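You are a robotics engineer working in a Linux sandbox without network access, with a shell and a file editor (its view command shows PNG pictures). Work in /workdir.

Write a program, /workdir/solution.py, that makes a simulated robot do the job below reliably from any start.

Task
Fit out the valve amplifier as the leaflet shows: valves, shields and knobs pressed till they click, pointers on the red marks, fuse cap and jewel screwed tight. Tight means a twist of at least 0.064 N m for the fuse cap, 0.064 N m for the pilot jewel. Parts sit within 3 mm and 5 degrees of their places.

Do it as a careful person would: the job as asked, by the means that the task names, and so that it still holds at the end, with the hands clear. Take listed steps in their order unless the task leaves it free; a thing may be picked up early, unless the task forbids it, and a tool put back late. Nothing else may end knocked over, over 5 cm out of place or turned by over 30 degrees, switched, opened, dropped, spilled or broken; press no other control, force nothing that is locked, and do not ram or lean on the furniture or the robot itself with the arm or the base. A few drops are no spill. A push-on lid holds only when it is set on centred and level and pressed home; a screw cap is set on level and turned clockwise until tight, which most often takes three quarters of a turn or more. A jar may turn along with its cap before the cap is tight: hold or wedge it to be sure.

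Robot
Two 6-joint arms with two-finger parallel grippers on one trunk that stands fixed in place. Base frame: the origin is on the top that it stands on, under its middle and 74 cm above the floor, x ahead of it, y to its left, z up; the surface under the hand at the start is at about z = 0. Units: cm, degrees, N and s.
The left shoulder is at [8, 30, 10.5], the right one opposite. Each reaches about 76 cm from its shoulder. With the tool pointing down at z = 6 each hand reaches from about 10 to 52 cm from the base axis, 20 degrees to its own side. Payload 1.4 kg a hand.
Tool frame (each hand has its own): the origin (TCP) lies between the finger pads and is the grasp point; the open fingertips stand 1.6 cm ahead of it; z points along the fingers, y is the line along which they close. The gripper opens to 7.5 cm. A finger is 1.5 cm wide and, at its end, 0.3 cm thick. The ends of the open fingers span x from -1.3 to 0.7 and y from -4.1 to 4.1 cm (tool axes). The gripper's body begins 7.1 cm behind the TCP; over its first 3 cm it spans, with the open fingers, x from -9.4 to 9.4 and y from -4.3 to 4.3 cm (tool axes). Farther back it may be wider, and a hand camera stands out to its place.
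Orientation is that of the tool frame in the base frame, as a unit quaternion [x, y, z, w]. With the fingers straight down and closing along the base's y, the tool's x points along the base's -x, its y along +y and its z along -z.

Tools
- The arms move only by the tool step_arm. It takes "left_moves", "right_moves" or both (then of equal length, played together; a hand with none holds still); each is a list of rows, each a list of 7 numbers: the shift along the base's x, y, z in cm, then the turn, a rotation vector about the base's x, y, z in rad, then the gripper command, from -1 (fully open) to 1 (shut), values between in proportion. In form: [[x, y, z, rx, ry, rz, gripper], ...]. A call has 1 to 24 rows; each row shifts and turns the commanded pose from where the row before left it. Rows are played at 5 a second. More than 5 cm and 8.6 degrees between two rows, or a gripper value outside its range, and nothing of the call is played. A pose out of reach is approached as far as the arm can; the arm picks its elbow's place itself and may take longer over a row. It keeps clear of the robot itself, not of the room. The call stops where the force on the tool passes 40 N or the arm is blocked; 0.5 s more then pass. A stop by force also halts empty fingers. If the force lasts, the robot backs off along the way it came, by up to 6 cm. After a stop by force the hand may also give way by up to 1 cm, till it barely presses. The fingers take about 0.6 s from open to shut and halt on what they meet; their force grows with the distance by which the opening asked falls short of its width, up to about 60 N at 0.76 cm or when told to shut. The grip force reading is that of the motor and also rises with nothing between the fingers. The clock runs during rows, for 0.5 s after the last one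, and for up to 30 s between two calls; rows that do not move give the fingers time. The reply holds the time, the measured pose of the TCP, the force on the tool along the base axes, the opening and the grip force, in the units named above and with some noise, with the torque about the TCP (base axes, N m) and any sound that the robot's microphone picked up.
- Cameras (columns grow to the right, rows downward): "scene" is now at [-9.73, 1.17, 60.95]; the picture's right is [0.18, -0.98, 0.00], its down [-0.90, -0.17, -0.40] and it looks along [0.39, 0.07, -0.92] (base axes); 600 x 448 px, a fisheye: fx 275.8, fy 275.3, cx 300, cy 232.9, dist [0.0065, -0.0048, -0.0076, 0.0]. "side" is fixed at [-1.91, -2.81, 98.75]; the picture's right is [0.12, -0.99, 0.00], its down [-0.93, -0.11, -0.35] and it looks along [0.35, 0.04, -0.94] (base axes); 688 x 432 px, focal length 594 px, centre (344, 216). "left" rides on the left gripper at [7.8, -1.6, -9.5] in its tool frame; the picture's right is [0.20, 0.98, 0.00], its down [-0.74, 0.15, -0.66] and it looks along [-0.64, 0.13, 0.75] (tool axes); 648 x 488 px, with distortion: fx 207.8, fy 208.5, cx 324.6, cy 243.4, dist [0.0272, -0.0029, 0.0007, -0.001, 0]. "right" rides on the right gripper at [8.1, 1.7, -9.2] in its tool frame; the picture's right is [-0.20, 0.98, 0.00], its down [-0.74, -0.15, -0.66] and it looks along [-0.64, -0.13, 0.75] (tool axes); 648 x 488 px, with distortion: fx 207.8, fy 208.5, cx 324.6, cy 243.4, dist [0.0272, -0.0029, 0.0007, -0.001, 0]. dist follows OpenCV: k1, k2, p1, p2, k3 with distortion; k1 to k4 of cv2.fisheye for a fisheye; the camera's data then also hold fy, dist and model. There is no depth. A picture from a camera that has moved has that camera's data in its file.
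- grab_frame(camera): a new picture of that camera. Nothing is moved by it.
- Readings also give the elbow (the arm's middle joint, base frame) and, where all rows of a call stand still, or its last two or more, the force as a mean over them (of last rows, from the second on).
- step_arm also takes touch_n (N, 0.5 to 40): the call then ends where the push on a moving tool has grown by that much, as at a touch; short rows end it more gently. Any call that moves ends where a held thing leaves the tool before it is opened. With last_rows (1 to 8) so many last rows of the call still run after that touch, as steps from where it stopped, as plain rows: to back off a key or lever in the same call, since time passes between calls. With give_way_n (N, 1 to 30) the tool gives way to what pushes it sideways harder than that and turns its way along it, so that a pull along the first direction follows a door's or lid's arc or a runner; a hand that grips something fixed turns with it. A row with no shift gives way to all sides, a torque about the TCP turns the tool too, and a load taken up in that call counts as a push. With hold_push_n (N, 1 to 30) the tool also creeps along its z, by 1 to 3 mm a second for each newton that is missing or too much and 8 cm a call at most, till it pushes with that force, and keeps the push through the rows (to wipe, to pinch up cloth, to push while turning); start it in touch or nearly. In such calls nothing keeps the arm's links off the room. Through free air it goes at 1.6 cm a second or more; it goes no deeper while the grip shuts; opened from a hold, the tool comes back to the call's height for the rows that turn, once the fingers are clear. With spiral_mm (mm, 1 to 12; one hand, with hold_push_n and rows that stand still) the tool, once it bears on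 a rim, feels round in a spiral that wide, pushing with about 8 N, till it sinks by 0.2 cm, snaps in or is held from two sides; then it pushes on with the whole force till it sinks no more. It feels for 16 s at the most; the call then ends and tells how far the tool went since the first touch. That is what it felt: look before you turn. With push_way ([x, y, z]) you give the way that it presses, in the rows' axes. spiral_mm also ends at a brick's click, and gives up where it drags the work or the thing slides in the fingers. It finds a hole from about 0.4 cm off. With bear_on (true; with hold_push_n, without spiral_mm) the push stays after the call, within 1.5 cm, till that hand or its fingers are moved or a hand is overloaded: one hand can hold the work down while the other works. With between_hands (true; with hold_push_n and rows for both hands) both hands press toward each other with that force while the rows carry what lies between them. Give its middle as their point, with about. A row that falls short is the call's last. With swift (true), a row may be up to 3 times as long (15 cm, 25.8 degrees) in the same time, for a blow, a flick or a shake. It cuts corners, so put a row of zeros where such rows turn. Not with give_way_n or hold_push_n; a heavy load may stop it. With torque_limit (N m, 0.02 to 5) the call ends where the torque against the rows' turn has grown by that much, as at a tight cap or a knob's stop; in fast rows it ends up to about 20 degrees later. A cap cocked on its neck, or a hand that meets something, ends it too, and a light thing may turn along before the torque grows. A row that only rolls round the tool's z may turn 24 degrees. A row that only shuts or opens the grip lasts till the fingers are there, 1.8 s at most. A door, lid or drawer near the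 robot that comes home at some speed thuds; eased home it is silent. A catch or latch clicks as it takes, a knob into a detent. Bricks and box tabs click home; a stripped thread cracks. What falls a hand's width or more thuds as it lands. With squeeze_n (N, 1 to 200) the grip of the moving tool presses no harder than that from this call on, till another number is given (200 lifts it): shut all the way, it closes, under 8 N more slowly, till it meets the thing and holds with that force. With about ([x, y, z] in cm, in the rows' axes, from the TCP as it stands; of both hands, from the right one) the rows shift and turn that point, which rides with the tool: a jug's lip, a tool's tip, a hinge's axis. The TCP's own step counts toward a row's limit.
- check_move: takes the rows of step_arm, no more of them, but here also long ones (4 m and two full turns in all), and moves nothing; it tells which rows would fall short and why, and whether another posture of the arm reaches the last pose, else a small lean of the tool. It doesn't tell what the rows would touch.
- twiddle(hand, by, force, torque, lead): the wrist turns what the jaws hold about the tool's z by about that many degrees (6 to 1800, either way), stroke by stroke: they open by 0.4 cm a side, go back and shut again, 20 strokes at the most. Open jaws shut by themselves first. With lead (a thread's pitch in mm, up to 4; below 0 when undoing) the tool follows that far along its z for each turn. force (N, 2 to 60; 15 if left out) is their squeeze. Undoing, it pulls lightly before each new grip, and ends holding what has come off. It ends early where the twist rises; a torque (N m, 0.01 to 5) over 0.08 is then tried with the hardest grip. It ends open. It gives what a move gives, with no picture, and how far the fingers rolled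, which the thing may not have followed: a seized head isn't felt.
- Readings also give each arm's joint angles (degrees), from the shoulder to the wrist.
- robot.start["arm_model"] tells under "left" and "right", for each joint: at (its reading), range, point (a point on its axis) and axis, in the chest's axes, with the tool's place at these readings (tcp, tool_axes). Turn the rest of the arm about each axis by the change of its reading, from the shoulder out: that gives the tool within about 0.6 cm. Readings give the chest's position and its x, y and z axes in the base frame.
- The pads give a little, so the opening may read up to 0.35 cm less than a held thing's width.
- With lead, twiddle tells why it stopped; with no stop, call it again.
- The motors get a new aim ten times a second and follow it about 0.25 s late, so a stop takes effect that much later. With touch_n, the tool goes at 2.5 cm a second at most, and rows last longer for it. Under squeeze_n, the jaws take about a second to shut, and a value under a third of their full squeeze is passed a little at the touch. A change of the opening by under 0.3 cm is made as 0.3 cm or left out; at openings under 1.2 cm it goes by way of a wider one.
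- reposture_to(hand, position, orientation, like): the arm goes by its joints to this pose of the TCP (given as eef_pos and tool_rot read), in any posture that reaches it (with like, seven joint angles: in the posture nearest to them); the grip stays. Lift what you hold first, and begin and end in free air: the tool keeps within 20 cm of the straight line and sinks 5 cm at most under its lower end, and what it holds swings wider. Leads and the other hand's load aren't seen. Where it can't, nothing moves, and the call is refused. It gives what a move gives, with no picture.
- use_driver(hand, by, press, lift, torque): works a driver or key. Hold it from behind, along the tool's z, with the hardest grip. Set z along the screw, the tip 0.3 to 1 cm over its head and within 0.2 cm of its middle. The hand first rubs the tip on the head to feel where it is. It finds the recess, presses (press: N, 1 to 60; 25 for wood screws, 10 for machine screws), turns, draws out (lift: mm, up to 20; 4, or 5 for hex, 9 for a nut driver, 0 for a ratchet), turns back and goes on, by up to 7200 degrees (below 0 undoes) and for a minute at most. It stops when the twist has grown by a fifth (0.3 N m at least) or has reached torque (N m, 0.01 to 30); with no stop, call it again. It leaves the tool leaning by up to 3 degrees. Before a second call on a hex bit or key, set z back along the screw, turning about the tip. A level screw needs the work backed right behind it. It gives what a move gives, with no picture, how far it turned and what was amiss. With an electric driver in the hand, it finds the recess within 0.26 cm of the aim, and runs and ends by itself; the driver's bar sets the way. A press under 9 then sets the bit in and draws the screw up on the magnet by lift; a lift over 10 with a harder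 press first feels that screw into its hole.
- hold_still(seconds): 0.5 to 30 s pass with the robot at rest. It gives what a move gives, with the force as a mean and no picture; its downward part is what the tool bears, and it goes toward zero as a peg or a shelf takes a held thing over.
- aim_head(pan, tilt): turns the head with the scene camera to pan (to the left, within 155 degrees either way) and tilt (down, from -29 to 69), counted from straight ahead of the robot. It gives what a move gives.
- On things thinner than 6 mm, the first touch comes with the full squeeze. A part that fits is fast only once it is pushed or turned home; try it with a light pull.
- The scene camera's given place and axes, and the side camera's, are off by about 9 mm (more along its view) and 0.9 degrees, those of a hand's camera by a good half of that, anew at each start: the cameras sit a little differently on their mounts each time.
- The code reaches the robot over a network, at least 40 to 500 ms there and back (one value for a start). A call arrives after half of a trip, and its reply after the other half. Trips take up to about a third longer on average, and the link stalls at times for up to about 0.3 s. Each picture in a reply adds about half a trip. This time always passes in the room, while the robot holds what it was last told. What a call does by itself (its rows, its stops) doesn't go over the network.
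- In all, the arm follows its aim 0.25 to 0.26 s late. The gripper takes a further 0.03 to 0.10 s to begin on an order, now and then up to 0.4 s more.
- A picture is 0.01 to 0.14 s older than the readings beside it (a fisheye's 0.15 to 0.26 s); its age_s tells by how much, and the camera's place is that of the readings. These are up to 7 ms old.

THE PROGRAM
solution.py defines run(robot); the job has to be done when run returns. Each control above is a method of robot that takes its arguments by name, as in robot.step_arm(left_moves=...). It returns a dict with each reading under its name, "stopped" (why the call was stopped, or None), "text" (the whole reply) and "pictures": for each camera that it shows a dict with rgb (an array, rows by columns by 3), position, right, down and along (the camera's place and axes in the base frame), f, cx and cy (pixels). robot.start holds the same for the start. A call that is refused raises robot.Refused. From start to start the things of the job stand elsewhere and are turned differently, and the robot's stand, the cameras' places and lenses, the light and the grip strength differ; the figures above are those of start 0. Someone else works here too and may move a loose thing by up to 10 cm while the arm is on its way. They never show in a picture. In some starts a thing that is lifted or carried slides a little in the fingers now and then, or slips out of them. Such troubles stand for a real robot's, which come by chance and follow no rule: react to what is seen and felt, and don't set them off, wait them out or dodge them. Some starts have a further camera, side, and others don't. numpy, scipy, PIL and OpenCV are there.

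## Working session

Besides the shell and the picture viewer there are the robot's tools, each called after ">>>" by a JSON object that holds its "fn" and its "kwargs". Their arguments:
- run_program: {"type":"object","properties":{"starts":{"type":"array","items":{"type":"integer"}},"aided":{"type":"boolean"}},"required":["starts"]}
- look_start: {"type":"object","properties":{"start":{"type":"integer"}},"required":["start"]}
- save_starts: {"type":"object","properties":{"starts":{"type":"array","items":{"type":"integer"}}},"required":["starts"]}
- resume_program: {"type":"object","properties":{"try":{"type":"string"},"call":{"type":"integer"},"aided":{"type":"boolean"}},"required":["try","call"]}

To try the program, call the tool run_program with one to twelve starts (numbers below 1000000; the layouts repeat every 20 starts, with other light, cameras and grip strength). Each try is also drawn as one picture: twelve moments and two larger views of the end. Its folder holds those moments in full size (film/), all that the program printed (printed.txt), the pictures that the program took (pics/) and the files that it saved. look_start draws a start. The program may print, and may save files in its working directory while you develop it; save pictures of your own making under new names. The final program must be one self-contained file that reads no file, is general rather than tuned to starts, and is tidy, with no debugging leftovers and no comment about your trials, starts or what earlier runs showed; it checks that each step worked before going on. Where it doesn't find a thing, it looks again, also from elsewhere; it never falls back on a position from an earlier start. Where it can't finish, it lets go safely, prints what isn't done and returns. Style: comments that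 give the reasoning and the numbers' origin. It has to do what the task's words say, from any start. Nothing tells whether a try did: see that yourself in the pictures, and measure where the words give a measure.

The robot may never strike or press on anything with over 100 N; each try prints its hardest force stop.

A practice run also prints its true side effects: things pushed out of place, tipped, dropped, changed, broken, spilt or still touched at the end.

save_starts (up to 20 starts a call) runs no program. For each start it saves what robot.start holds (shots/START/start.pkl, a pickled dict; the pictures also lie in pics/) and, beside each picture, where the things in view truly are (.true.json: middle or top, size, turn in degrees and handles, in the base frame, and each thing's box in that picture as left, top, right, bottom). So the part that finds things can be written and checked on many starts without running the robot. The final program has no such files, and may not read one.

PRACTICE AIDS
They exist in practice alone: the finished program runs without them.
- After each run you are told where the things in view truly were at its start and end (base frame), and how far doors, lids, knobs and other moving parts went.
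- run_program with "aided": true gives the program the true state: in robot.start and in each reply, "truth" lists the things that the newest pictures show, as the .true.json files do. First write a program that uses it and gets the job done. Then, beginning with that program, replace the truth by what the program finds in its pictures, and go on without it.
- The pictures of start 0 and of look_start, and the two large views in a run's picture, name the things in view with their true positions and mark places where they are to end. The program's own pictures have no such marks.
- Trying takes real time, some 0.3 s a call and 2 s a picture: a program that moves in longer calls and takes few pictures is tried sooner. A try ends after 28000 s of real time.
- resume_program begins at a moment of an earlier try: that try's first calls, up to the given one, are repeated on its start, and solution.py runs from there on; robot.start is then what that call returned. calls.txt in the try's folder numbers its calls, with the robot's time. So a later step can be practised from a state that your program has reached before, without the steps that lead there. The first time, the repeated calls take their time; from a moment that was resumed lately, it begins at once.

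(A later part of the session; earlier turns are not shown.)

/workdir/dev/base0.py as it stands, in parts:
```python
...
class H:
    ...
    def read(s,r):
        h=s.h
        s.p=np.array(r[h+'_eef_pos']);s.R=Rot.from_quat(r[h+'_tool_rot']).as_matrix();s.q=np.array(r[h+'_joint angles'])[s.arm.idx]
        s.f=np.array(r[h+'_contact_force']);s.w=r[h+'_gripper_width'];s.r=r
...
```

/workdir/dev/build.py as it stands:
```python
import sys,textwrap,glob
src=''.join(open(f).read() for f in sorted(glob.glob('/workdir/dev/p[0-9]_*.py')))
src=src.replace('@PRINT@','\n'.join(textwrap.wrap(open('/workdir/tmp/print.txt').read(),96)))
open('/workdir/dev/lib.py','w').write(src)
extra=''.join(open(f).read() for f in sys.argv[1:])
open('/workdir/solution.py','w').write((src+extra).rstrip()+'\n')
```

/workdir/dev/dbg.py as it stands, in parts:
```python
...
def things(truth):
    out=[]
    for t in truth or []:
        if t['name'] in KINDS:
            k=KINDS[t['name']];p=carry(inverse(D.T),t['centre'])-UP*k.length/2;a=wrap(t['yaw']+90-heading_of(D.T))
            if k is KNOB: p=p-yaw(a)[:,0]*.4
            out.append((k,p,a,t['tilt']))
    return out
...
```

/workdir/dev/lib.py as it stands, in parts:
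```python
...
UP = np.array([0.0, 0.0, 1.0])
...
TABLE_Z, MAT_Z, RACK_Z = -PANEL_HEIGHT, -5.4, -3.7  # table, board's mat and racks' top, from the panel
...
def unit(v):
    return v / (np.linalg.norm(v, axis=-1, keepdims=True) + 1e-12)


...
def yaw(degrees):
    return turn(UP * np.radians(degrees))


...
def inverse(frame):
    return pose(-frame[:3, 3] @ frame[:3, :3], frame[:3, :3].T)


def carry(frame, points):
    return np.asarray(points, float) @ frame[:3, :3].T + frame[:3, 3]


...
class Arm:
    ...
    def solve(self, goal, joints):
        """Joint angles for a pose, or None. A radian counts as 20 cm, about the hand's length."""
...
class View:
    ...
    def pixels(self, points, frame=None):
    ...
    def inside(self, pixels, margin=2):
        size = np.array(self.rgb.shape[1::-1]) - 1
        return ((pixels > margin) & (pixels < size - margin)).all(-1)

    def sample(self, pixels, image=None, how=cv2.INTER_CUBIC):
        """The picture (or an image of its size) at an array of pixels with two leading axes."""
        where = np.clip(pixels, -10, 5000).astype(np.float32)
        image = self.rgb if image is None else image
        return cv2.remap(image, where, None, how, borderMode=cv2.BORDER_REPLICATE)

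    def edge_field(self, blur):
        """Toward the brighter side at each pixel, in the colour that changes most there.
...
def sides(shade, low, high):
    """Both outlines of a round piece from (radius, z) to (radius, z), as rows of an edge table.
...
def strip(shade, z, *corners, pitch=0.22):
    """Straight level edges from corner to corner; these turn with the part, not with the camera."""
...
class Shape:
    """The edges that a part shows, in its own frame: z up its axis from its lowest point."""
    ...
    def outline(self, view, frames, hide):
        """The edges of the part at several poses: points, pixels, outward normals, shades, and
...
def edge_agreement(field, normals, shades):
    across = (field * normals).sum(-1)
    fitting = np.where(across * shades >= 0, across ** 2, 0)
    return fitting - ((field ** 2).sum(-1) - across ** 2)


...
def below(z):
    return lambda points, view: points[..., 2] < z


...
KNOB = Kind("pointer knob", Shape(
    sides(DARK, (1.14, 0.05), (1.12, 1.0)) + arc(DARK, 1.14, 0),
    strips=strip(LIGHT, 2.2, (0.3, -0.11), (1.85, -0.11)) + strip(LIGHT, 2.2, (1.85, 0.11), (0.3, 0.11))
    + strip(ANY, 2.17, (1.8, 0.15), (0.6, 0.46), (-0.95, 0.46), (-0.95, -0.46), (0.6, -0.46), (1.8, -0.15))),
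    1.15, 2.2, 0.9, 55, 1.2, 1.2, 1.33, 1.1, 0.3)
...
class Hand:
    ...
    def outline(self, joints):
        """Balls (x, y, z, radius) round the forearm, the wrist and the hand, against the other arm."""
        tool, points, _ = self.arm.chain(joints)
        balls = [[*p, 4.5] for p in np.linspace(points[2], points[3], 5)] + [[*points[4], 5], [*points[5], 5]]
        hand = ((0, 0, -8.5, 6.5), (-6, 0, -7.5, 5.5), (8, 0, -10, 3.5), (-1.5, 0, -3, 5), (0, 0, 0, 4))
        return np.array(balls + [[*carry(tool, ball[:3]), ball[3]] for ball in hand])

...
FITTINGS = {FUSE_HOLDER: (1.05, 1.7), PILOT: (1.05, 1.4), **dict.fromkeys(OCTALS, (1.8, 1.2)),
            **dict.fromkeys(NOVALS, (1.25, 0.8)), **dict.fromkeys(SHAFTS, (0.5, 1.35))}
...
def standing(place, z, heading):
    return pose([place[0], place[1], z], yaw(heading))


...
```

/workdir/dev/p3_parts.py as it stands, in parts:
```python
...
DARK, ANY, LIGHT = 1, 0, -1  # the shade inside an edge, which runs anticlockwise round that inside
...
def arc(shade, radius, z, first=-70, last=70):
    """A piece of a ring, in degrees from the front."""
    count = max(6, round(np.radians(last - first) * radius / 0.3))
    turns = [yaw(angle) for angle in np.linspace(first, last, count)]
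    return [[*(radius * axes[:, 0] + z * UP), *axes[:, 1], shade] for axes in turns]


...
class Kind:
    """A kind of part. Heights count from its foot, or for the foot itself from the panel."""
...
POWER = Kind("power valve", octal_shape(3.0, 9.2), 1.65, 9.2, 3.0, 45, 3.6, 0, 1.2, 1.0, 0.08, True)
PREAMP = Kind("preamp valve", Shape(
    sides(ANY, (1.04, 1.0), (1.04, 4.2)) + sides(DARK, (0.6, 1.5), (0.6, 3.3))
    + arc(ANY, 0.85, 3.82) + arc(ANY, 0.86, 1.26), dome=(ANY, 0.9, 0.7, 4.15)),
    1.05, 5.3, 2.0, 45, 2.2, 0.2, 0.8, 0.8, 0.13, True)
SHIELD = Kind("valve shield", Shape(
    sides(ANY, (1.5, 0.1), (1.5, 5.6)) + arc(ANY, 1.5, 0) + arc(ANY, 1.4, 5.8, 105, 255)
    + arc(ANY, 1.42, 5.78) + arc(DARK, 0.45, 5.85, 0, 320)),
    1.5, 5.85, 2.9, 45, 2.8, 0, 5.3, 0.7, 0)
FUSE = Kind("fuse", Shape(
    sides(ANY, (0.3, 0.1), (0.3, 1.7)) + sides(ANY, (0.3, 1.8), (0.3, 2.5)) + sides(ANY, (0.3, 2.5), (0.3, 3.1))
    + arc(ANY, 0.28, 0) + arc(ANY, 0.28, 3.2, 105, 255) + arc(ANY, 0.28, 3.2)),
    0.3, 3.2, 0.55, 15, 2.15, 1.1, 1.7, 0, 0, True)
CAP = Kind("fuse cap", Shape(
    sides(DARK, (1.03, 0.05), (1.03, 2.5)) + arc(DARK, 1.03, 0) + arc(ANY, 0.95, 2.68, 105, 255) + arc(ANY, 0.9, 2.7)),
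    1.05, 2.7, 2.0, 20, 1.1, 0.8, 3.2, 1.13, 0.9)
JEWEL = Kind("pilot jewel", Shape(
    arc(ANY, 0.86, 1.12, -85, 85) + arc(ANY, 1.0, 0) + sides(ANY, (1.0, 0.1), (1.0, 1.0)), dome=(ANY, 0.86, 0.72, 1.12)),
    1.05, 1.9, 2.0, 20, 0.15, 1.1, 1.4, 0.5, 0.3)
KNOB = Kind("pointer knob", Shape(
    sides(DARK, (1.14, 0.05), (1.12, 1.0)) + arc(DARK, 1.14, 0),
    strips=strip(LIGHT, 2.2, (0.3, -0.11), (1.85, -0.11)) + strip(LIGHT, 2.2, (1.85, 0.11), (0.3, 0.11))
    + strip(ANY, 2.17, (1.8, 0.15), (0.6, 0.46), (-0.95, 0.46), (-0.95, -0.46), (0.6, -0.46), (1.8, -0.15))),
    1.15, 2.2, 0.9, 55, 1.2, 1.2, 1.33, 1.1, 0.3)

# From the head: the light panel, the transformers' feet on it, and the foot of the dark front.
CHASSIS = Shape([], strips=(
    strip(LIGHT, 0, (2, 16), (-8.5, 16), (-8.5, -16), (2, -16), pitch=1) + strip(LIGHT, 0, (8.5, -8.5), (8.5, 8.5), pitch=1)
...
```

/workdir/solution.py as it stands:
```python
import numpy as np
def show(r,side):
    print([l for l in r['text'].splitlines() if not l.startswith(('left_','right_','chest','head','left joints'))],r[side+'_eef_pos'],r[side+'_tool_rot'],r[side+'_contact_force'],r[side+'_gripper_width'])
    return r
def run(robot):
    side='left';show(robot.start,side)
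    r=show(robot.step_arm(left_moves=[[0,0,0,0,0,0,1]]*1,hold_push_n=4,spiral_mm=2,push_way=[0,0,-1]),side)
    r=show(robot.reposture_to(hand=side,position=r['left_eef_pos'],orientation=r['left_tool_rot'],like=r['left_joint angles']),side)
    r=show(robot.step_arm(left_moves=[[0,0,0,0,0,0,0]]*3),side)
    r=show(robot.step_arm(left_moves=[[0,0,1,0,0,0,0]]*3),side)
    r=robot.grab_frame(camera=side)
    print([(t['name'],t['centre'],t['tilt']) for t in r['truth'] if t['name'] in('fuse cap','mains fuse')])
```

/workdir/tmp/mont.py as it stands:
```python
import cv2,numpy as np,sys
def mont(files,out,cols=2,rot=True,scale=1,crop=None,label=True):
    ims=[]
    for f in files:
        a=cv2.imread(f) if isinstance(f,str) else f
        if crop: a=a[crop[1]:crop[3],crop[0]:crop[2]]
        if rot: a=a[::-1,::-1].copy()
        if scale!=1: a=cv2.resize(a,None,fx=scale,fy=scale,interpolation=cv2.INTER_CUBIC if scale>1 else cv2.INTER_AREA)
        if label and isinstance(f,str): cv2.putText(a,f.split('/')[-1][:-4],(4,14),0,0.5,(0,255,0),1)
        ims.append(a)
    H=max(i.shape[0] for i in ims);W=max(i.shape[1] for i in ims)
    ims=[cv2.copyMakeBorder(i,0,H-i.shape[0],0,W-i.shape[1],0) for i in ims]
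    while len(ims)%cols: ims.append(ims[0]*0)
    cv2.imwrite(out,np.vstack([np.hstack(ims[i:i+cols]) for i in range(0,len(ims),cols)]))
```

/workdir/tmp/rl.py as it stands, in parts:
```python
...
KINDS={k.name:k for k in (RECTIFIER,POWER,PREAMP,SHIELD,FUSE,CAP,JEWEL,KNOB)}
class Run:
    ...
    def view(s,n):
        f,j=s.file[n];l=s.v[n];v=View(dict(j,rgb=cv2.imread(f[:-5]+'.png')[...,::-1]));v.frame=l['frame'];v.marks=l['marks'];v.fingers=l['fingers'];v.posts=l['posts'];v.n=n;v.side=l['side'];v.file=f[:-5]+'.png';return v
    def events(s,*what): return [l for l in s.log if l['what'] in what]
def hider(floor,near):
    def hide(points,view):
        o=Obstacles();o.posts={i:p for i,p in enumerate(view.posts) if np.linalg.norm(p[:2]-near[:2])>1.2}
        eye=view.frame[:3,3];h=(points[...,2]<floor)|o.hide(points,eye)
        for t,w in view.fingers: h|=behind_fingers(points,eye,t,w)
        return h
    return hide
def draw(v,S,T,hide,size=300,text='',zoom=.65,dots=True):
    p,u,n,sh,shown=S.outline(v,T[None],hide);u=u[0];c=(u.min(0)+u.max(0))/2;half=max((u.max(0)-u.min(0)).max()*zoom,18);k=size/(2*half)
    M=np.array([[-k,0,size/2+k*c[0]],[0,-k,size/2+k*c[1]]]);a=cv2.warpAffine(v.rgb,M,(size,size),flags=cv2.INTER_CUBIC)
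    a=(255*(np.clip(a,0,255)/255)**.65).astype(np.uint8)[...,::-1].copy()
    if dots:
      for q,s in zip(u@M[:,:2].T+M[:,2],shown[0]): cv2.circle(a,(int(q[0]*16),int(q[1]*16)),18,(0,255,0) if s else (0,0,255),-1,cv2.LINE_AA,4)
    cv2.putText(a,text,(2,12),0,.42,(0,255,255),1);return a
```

```bash
cd /workdir; sed -i 's/yaw(a)\[:,0\]\*.4/yaw(a)[:,0]*.2/' dev/dbg.py; cat > tmp/q5.py <<'E'
from rl import *
def rows(d,ks,tags,dots=True,size=260):
    r=Run(d);k=KINDS[ks];ims=[];seen={}
    for e in r.log:
        if e['what'] in tags and e['kind']==ks:
            seen[e['what']]=seen.get(e['what'],0)+1
            if seen[e['what']]!=(1 if e['what']=='check' else 2): continue
            for n in e['views']:
                v=r.view(n);ims.append(draw(v,k.shape,e['found'],hider(-9,e['found'][:3,3]),text='%s %d'%(d[4:],n),zoom=.75,size=size,dots=dots))
    return ims
if __name__=='__main__':
    ims=[]
    for d in sys.argv[2:]: ims+=rows(d,sys.argv[1],('sight','measure','check'))
    mont(ims,'tmp/a.png',cols=5,rot=False)
E
python3 tmp/q5.py "pilot jewel" 010_start1 010_start2 010_start6 010_start16
```

```text
(no output)
```

View /workdir/tmp/a.png

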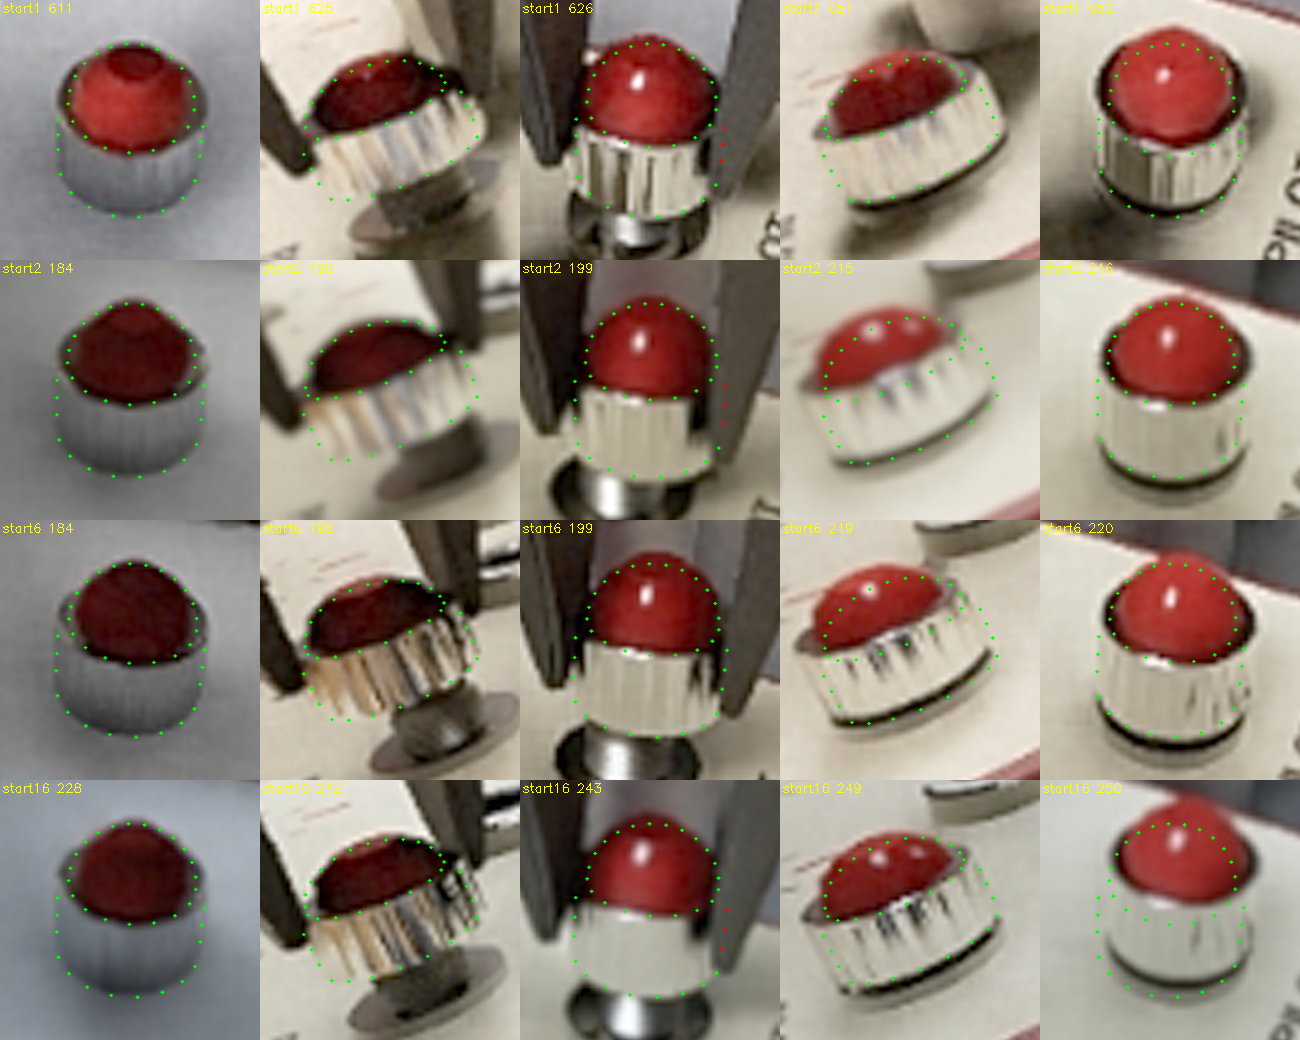

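```bash
cd /workdir; cat > tmp/q6.py <<'E'
from q5 import *
ims=rows('010_start1','preamp valve',('sight','measure','check'))+rows('010_start3','preamp valve',('sight','measure','check'))+rows('010_start1','pointer knob',('sight','measure','check'))+rows('010_start6','pointer knob',('sight','measure','check'))
mont(ims,'tmp/a.png',cols=5,rot=False)
E
python3 tmp/q6.py
```

```text
(no output)
```

View /workdir/tmp/a.png

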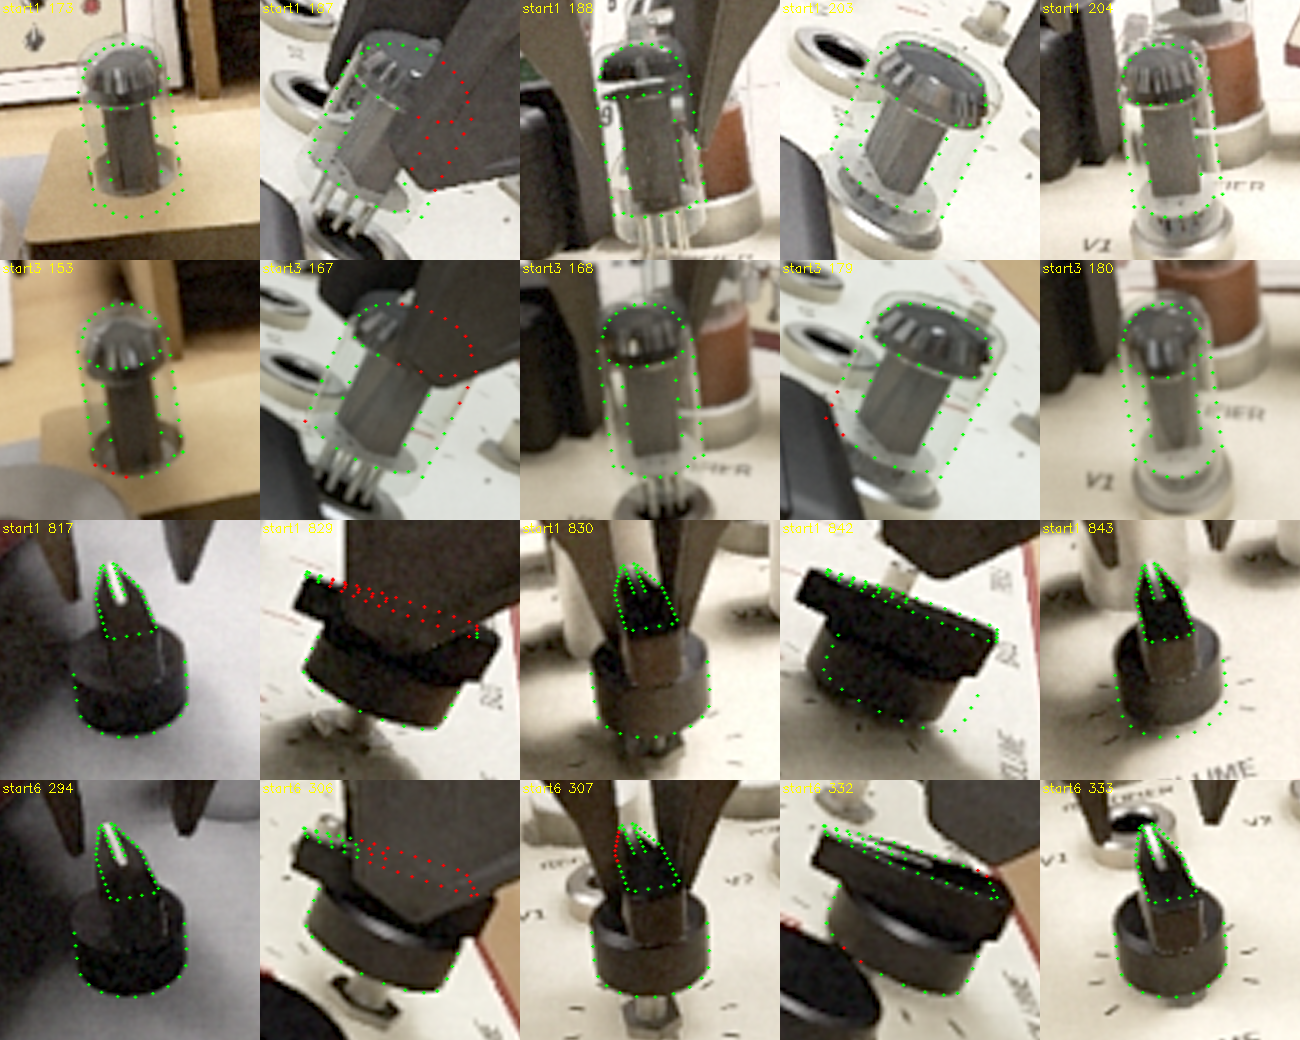

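```bash
cd /workdir; cat > tmp/ds.py <<'E'
# dataset of (view, true pose, hide) per kind
from rl import *
def dataset(ks,pattern='010',tags=('sight','measure','check'),maxtilt=1,limit=14):
    k=KINDS[ks];out=[]
    for d in sorted(glob.glob('/workdir/runs/%s_start*'%pattern)):
        if not os.path.exists(d+'/log.pkl'): continue
        r=None;log=pickle.load(open(d+'/log.pkl','rb'));es=[e for e in log if e['what'] in tags and e['kind']==ks and e['truth'] and e['truth'][2]<=maxtilt]
        if not es: continue
        r=Run(d)
        for e in es[:limit]:
            p,a,t=e['truth'];p=p.copy()
            if k is KNOB and d.split('/')[-1]<'013': p+=yaw(a)[:,0]*.2
            for n in e['views']:
                v=r.view(n);q=p.copy()
                if e['what']=='sight':   # camera's sideways error: take it from the fit
                    s=unit(np.cross(UP,p-v.frame[:3,3]));q+=s*(s@(e['found'][:3,3]-p))
                elif np.linalg.norm((e['found'][:3,3]-p)[:2])<.15: q[:2]=(p[:2]+e['found'][:2,3])/2
                floor=RACK_Z if e['what']=='sight' and k.racked else -9
                seat=min(FITTINGS,key=lambda s:np.linalg.norm(p[:2]-s))
                if e['what']!='sight' and k.radius<FITTINGS[seat][0] and p[2]<FITTINGS[seat][1]: floor=FITTINGS[seat][1]
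                v.rgb=v.rgb.astype(np.float16) if 0 else v.rgb
                yield v,standing(q,q[2],a),hider(floor,q),e['what'],d[-9:]
E
cat > tmp/q7.py <<'E'
from ds import *
ks=sys.argv[1];k=KINDS[ks];rs=np.arange(.1,k.radius+.35,.025);zs=np.arange(-.3,k.length+.3,.025)[::-1]
R,Z=np.meshgrid(rs,zs);acc=np.zeros((3,2,2)+R.shape);n=0
for v,T,hide,tag,d in dataset(ks,limit=8):
    n+=1;eye=carry(inverse(T),v.frame[:3,3]);a0=np.degrees(np.arctan2(eye[1],eye[0]));f=v.edge_field(.7)
    for g,angs in enumerate(((-45,-15,15,45),(-83,83),(135,165,195,225))):
        for a in angs:
            ax=yaw(a0+a);P=carry(T,R[...,None]*ax[:,0]+Z[...,None]*UP);w=T[:3,:3]@(ax[:,1] if g!=1 else UP*np.sign(a))
            u=v.pixels(P);al=unit(v.pixels(P+.01*w)-u);nn=al[...,::-1]*[-1,1];fl=v.sample(u,f,cv2.INTER_LINEAR);c=(fl*nn).sum(-1);ok=~hide(P,v)
            o=(fl**2).sum(-1)-c**2
            acc[g,0,0]+=ok*(c*np.abs(c));acc[g,1,0]+=ok*(c*c-o);acc[g,:,1]+=ok
m=acc[:,:,0]/(acc[:,:,1]+8);ims=[];s=int(sys.argv[2])
for g in range(3):
    a=np.stack([np.clip(-m[g,0],0,1),np.clip(m[g,1],0,1)**1.5,np.clip(m[g,0],0,1)],-1);a=cv2.resize(np.uint8(np.clip(a*330,0,255)),None,fx=s,fy=s,interpolation=cv2.INTER_NEAREST)
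    for z in np.arange(0,k.length+.2,.5): y=int((zs[0]-z)/.025*s+s/2);cv2.line(a,(0,y),(8,y),(255,255,255));cv2.putText(a,'%.1f'%z,(10,y+4),0,.35,(255,255,255))
    for r in np.arange(.5,rs[-1],.5): x=int((r-rs[0])/.025*s+s/2);cv2.line(a,(x,0),(x,a.shape[0]),(90,90,90))
    ims.append(cv2.copyMakeBorder(a,0,0,0,3,0,value=(255,255,255)))
cv2.imwrite('tmp/e_%s.png'%ks.split()[-1 if ks!='preamp valve' else 0],np.hstack(ims));print(ks,n)
E
python3 tmp/q7.py "preamp valve" 3 & python3 tmp/q7.py "pilot jewel" 3; python3 tmp/q7.py "pointer knob" 3; python3 tmp/q7.py "fuse" 3; wait; python3 tmp/q7.py "valve shield" 3 & python3 tmp/q7.py "fuse cap" 3; wait; python3 - <<'E'
import cv2,numpy as np
L=lambda n:cv2.imread('/workdir/tmp/e_%s.png'%n)
def vs(*a):
    w=max(i.shape[1] for i in a);return np.vstack([cv2.copyMakeBorder(i,0,4,0,w-i.shape[1],0,value=(128,128,128)) for i in a])
def hs(*a):
    h=max(i.shape[0] for i in a);return np.hstack([cv2.copyMakeBorder(i,0,h-i.shape[0],0,4,0,value=(128,128,128)) for i in a])
cv2.imwrite('/workdir/tmp/a.png',vs(hs(L('preamp'),vs(L('jewel'),L('knob')),L('fuse')),hs(L('cap'))))
E
```

```text
preamp valve 22
pilot jewel 88
pointer knob 101
fuse 102
valve shield 25
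fuse cap 90
```

View /workdir/tmp/a.png

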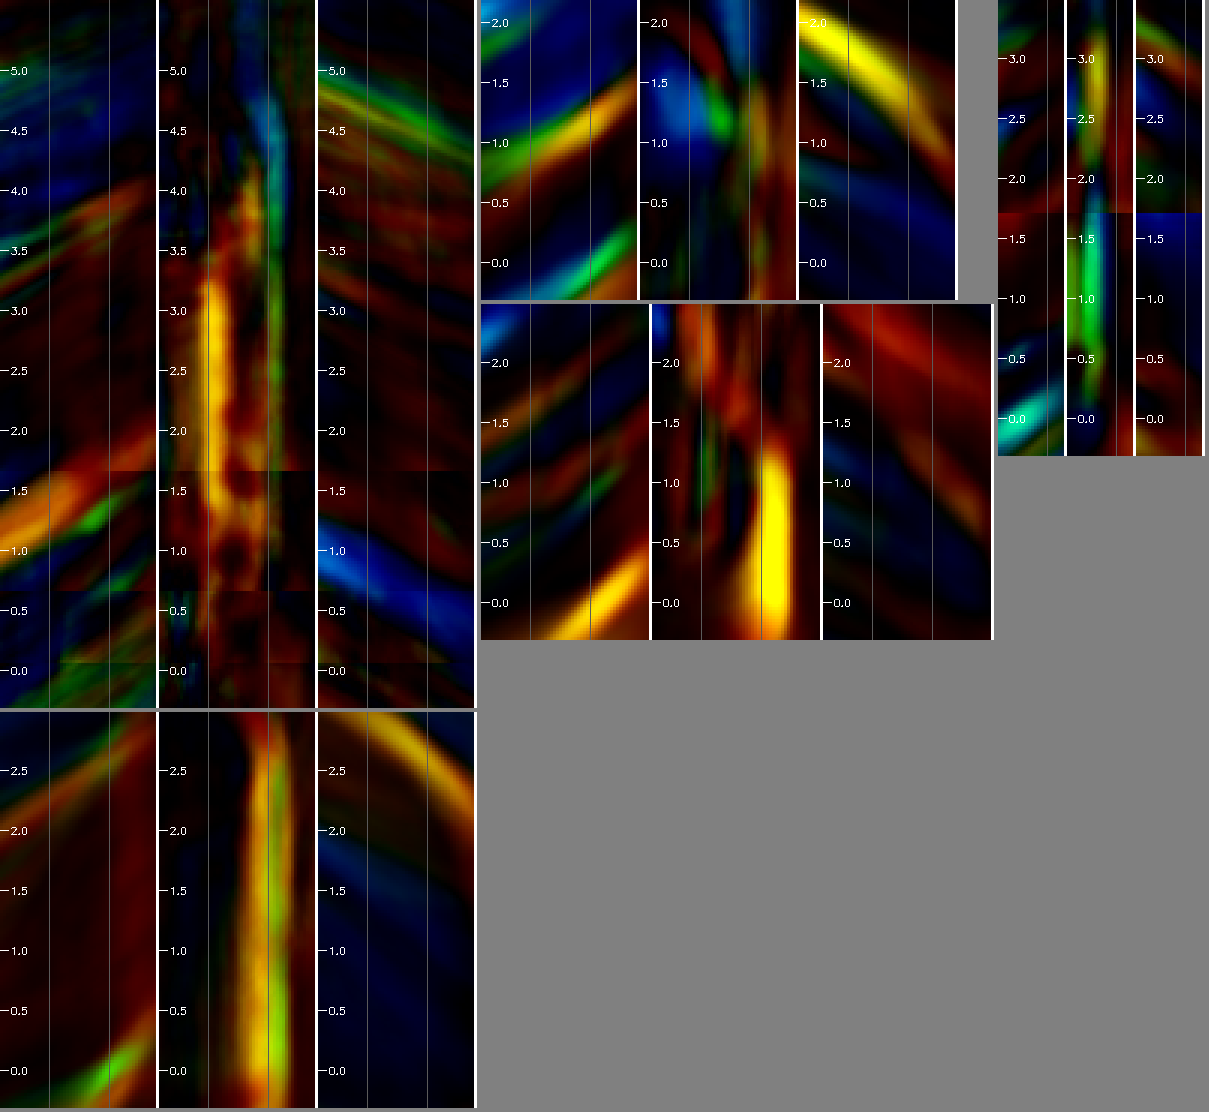

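```bash
cd /workdir; cat > tmp/tune.py <<'E'
from ds import *
def groups(ks,p):
    if ks=='preamp valve': return dict(rings=[sides(ANY,(p[0],1.0),(p[0],4.4)),sides(DARK,(p[1],1.5),(p[1],3.1)),arc(DARK,.55,p[2],-50,50),arc(ANY,.88,p[3]),arc(ANY,.86,p[4]),sides(DARK,(p[5],3.7),(p[5],4.1))],dome=(ANY,p[6],p[7],4.15)),[1.04,.57,1.42,3.82,1.26,.87,.9,.7]
    if ks=='pilot jewel': return dict(rings=[arc(DARK,p[0],p[1],-85,85),arc(ANY,1.03,p[2]),sides(ANY,(p[3],.1),(p[3],1.1))],dome=(DARK,p[4],p[5],1.12)),[.98,1.15,0,1.03,.86,.8]
    if ks=='fuse': return dict(rings=[sides(ANY,(p[0],.1),(p[0],1.7)),sides(ANY,(p[0],1.8),(p[0],2.5)),sides(ANY,(p[1],2.5),(p[1],3.1)),arc(ANY,.28,p[2]),arc(ANY,.28,p[3],105,255),arc(ANY,.28,p[4])]),[.3,.3,0,3.2,3.2]
    if ks=='fuse cap': return dict(rings=[sides(DARK,(p[0],.05),(p[0],2.5)),arc(DARK,1.03,p[1]),arc(DARK,.95,p[2],105,255),arc(ANY,.9,p[3])]),[1.03,0,2.68,2.7]
    if ks=='valve shield': return dict(rings=[sides(ANY,(p[0],.1),(p[0],5.6)),arc(ANY,1.5,p[1]),arc(ANY,1.4,p[2],105,255),arc(ANY,1.42,p[3]),arc(DARK,p[4],p[5],0,320)]),[1.5,0,5.8,5.78,.45,5.85]
    if ks=='pointer knob':
        z=p[3];return dict(rings=[sides(DARK,(p[0],.05),(p[1],1.1)),arc(DARK,p[0],p[2])],strips=[strip(LIGHT,z,(.35,-p[4]),(1.75,-p[4]))+strip(LIGHT,z,(1.75,p[4]),(.35,p[4])),
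           strip(DARK,z,(1.75,p[5]),(.6,p[6]))+strip(DARK,z,(.6,-p[6]),(1.75,-p[5])),strip(ANY,z,(.6,p[6]),(-1.2,p[6]))+strip(ANY,z,(-1.2,-p[6]),(.6,-p[6])),strip(ANY,z,(p[7],.4),(p[7],-.4))]),[1.14,1.12,0,2.2,.11,.15,.46,float(sys.argv[2]) if len(sys.argv)>2 else -1.3]
def make(ks,p):
    g=groups(ks,p)[0];parts=g['rings']+([[0]*12] if 'dome' in g else [])+g.get('strips',[])
    return Shape(sum(g['rings'],[]),g.get('dome'),sum(g.get('strips',[]),[])),np.concatenate([[i]*len(x) for i,x in enumerate(parts)])
def misses(S,view,frame,hide,width):
    offsets=np.arange(-12,13)/4
    points,pixels,normals,shades,shown=S.outline(view,frame[None],hide);points,pixels,normals=points[0],pixels[0],normals[0]
    across=pixels[:,None]+offsets[:,None]*normals[:,None]
    profile=np.mean([view.sample(across+a*normals[:,None,::-1]*[-1,1]) for a in(-1,0,1)],0);rise=profile[:,4:]-profile[:,:-4]
    rise=np.where(shades[:,None,None],np.maximum(rise*shades[:,None,None],0),rise);st=np.linalg.norm(rise,axis=-1)
    peaks=(st[:,1:-1]>=st[:,:-2])&(st[:,1:-1]>st[:,2:]);ap=peaks*np.sqrt(st[:,1:-1])*np.exp(-.5*(offsets[3:-3]/width)**2);miss=offsets[3:-3][ap.argmax(1)]
    f=view.sample((pixels+miss[:,None]*normals)[None],view.edge_field(.7))[0];w=np.clip(edge_agreement(f,normals,shades),0,1)*peaks.any(1);ok=shown[0]*view.inside(pixels,4)
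    ag=edge_agreement(view.sample(pixels[None],view.edge_field(.7))[0],normals,shades)
    return points,pixels,normals,miss,w*ok/(1+(miss/width)**2)**2/.49,ag,ok
ks=sys.argv[1];p=np.array(groups(ks,[1]*9)[1],float);data=[]
for v,T,hide,tag,d in dataset(ks,limit=9):
    v.edge_field(.7);data.append([v,T,T.copy(),hide,tag])
for it,width in enumerate((1.6,1.4,1.2,1,.9,.8,.8,.7)):
    S,gid=make(ks,p);Sp=[make(ks,p+1e-5*e)[0] for e in np.eye(len(p))];H=np.eye(len(p))/.3**2;b=np.zeros(len(p));ag={t:np.zeros((2,gid.max()+1)) for t in('sight','other')}
    for row in data:
        v,T0,T,hide,tag=row;pts,u,n,m,w,a,ok=misses(S,v,T,hide,width)
        A=np.array([((s.outline(v,T[None],below(-99))[1][0]-u)*n).sum(1)/1e-5 for s in Sp]).T;B=np.array([((v.pixels(pts+1e-4*e)-u)*n).sum(1)/1e-4 for e in np.eye(3)]).T
        pr=np.diag(1/np.array([.12,.12,.1] if tag=='sight' else [.04,.04,.035])**2);N=np.linalg.inv(B.T@(w[:,None]*B)+pr);c=B.T@(w*m)+pr@(T0-T)[:3,3];AB=A.T@(w[:,None]*B)
        H+=A.T@(w[:,None]*A)-AB@N@AB.T;b+=A.T@(w*m)-AB@N@c;T[:3,3]+=N@c
        ag['sight' if tag=='sight' else 'other']+=[np.bincount(gid,a*ok),np.bincount(gid,ok)]
    p+=1.3*np.linalg.solve(H,b)
print(ks,len(data),p.round(3).tolist(),*[(t,a[0]/(a[1]+1e-9)) for t,a in ag.items()])
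E
(for k in "preamp valve" "pilot jewel" fuse; do python3 tmp/tune.py "$k"; done) & (for k in "fuse cap" "valve shield" "pointer knob"; do python3 tmp/tune.py "$k"; done; python3 tmp/tune.py "pointer knob" -1.0); wait
```

```text
preamp valve 26 [1.05, 0.573, 1.396, 3.815, 1.242, 0.89, 0.935, 0.699] ('sight', array([0.58, 0.88, 0.  , 0.48, 0.  , 0.55, 0.62])) ('other', array([0.64, 0.62, 0.41, 0.67, 0.49, 0.38, 0.5 ]))
fuse cap 94 [1.043, -0.006, 2.684, 2.681] ('sight', array([0.99, 0.99, 0.94, 0.4 ])) ('other', array([0.47, 0.31, 0.45, 0.46]))
valve shield 28 [1.517, -0.014, 5.843, 5.863, 0.477, 5.857] ('sight', array([0.79, 0.45, 0.78, 0.82, 0.79])) ('other', array([0.73, 0.67, 0.64, 0.87, 0.7 ]))
pilot jewel 90 [1.021, 1.165, -0.044, 1.061, 0.809, 0.833] ('sight', array([0.94, 0.95, 0.62, 0.76])) ('other', array([0.48, 0.67, 0.21, 0.75]))
fuse 104 [0.3, 0.307, -0.019, 3.187, 3.185] ('sight', array([0.  , 0.39, 0.93, 0.  , 0.88, 0.57])) ('other', array([0.74, 0.29, 0.57, 0.87, 0.37, 0.47]))
pointer knob 114 [1.124, 1.128, -0.001, 2.149, 0.089, 0.016, 0.475, -1.273] ('sight', array([0.75, 0.96, 0.99, 0.42, 0.63, 0.56])) ('other', array([0.94, 0.83, 0.25, 0.33, 0.37, 0.57]))
pointer knob 114 [1.124, 1.128, -0.001, 2.16, 0.089, -0.003, 0.474, -1.146] ('sight', array([0.75, 0.95, 0.97, 0.38, 0.63, 0.37])) ('other', array([0.94, 0.82, 0.25, 0.31, 0.37, 0.28]))
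```

```bash
cd /workdir; python3 - <<'E'
import re
s=open('dev/p3_parts.py').read()
a=s.index('PREAMP = Kind(');b=s.index('# From the head')
s=s[:a]+'''PREAMP = Kind("preamp valve", Shape(
    sides(ANY, (1.05, 1.0), (1.05, 4.4)) + sides(DARK, (0.57, 1.5), (0.57, 3.1)) + sides(DARK, (0.89, 3.7), (0.89, 4.1))
    + arc(DARK, 0.55, 1.4, -50, 50) + arc(ANY, 0.88, 3.82) + arc(ANY, 0.86, 1.24), dome=(ANY, 0.93, 0.7, 4.15)),
    1.05, 5.3, 2.0, 45, 2.2, 0.2, 0.8, 0.8, 0.13, True)
SHIELD = Kind("valve shield", Shape(
    sides(ANY, (1.51, 0.1), (1.51, 5.6)) + arc(ANY, 1.5, 0) + arc(ANY, 1.4, 5.84, 105, 255)
    + arc(ANY, 1.42, 5.85) + arc(DARK, 0.48, 5.85, 0, 320)),
    1.5, 5.85, 2.9, 45, 2.8, 0, 5.3, 0.7, 0)
FUSE = Kind("fuse", Shape(
    sides(ANY, (0.3, 0.1), (0.3, 1.7)) + sides(ANY, (0.3, 1.8), (0.3, 2.5)) + sides(ANY, (0.3, 2.5), (0.3, 3.1))
    + arc(ANY, 0.28, 0) + arc(ANY, 0.28, 3.19, 105, 255) + arc(ANY, 0.28, 3.19)),
    0.3, 3.2, 0.55, 15, 2.15, 1.1, 1.7, 0, 0, True)
CAP = Kind("fuse cap", Shape(
    sides(DARK, (1.04, 0.05), (1.04, 2.5)) + arc(DARK, 1.03, 0) + arc(DARK, 0.95, 2.68, 105, 255) + arc(ANY, 0.9, 2.68)),
    1.05, 2.7, 2.0, 20, 1.1, 0.8, 3.2, 1.13, 0.93)
JEWEL = Kind("pilot jewel", Shape(
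    arc(DARK, 1.02, 1.16, -85, 85) + arc(ANY, 1.03, -0.04) + sides(ANY, (1.05, 0.1), (1.05, 1.1)),
    dome=(DARK, 0.81, 0.83, 1.12)),
    1.05, 1.9, 2.0, 20, 0.25, 1.1, 1.4, 0.53, 0.33)
KNOB = Kind("pointer knob", Shape(
    sides(DARK, (1.12, 0.05), (1.12, 1.1)) + arc(DARK, 1.12, 0),
    strips=strip(LIGHT, 2.15, (0.35, -0.09), (1.7, -0.09)) + strip(LIGHT, 2.15, (1.7, 0.09), (0.35, 0.09))
    + strip(ANY, 2.15, (1.5, 0.12), (0.6, 0.47), (-1.28, 0.47), (-1.28, -0.47), (0.6, -0.47), (1.5, -0.12))),
    1.15, 2.2, 0.9, 55, 1.4, 1.2, 1.33, 1.1, 0.28)

'''+s[b:]
open('dev/p3_parts.py','w').write(s)
E
python3 dev/build.py; cat > tmp/q3.py <<'E'
from rl import *
r=Run('010_start7');fs=[r.view(n).file for e in r.events('survey')[:2] for n in e['views']]
mont(fs,'tmp/a.png',cols=3,scale=.75)
E
python3 tmp/q3.py
```

```text
(no output)
```

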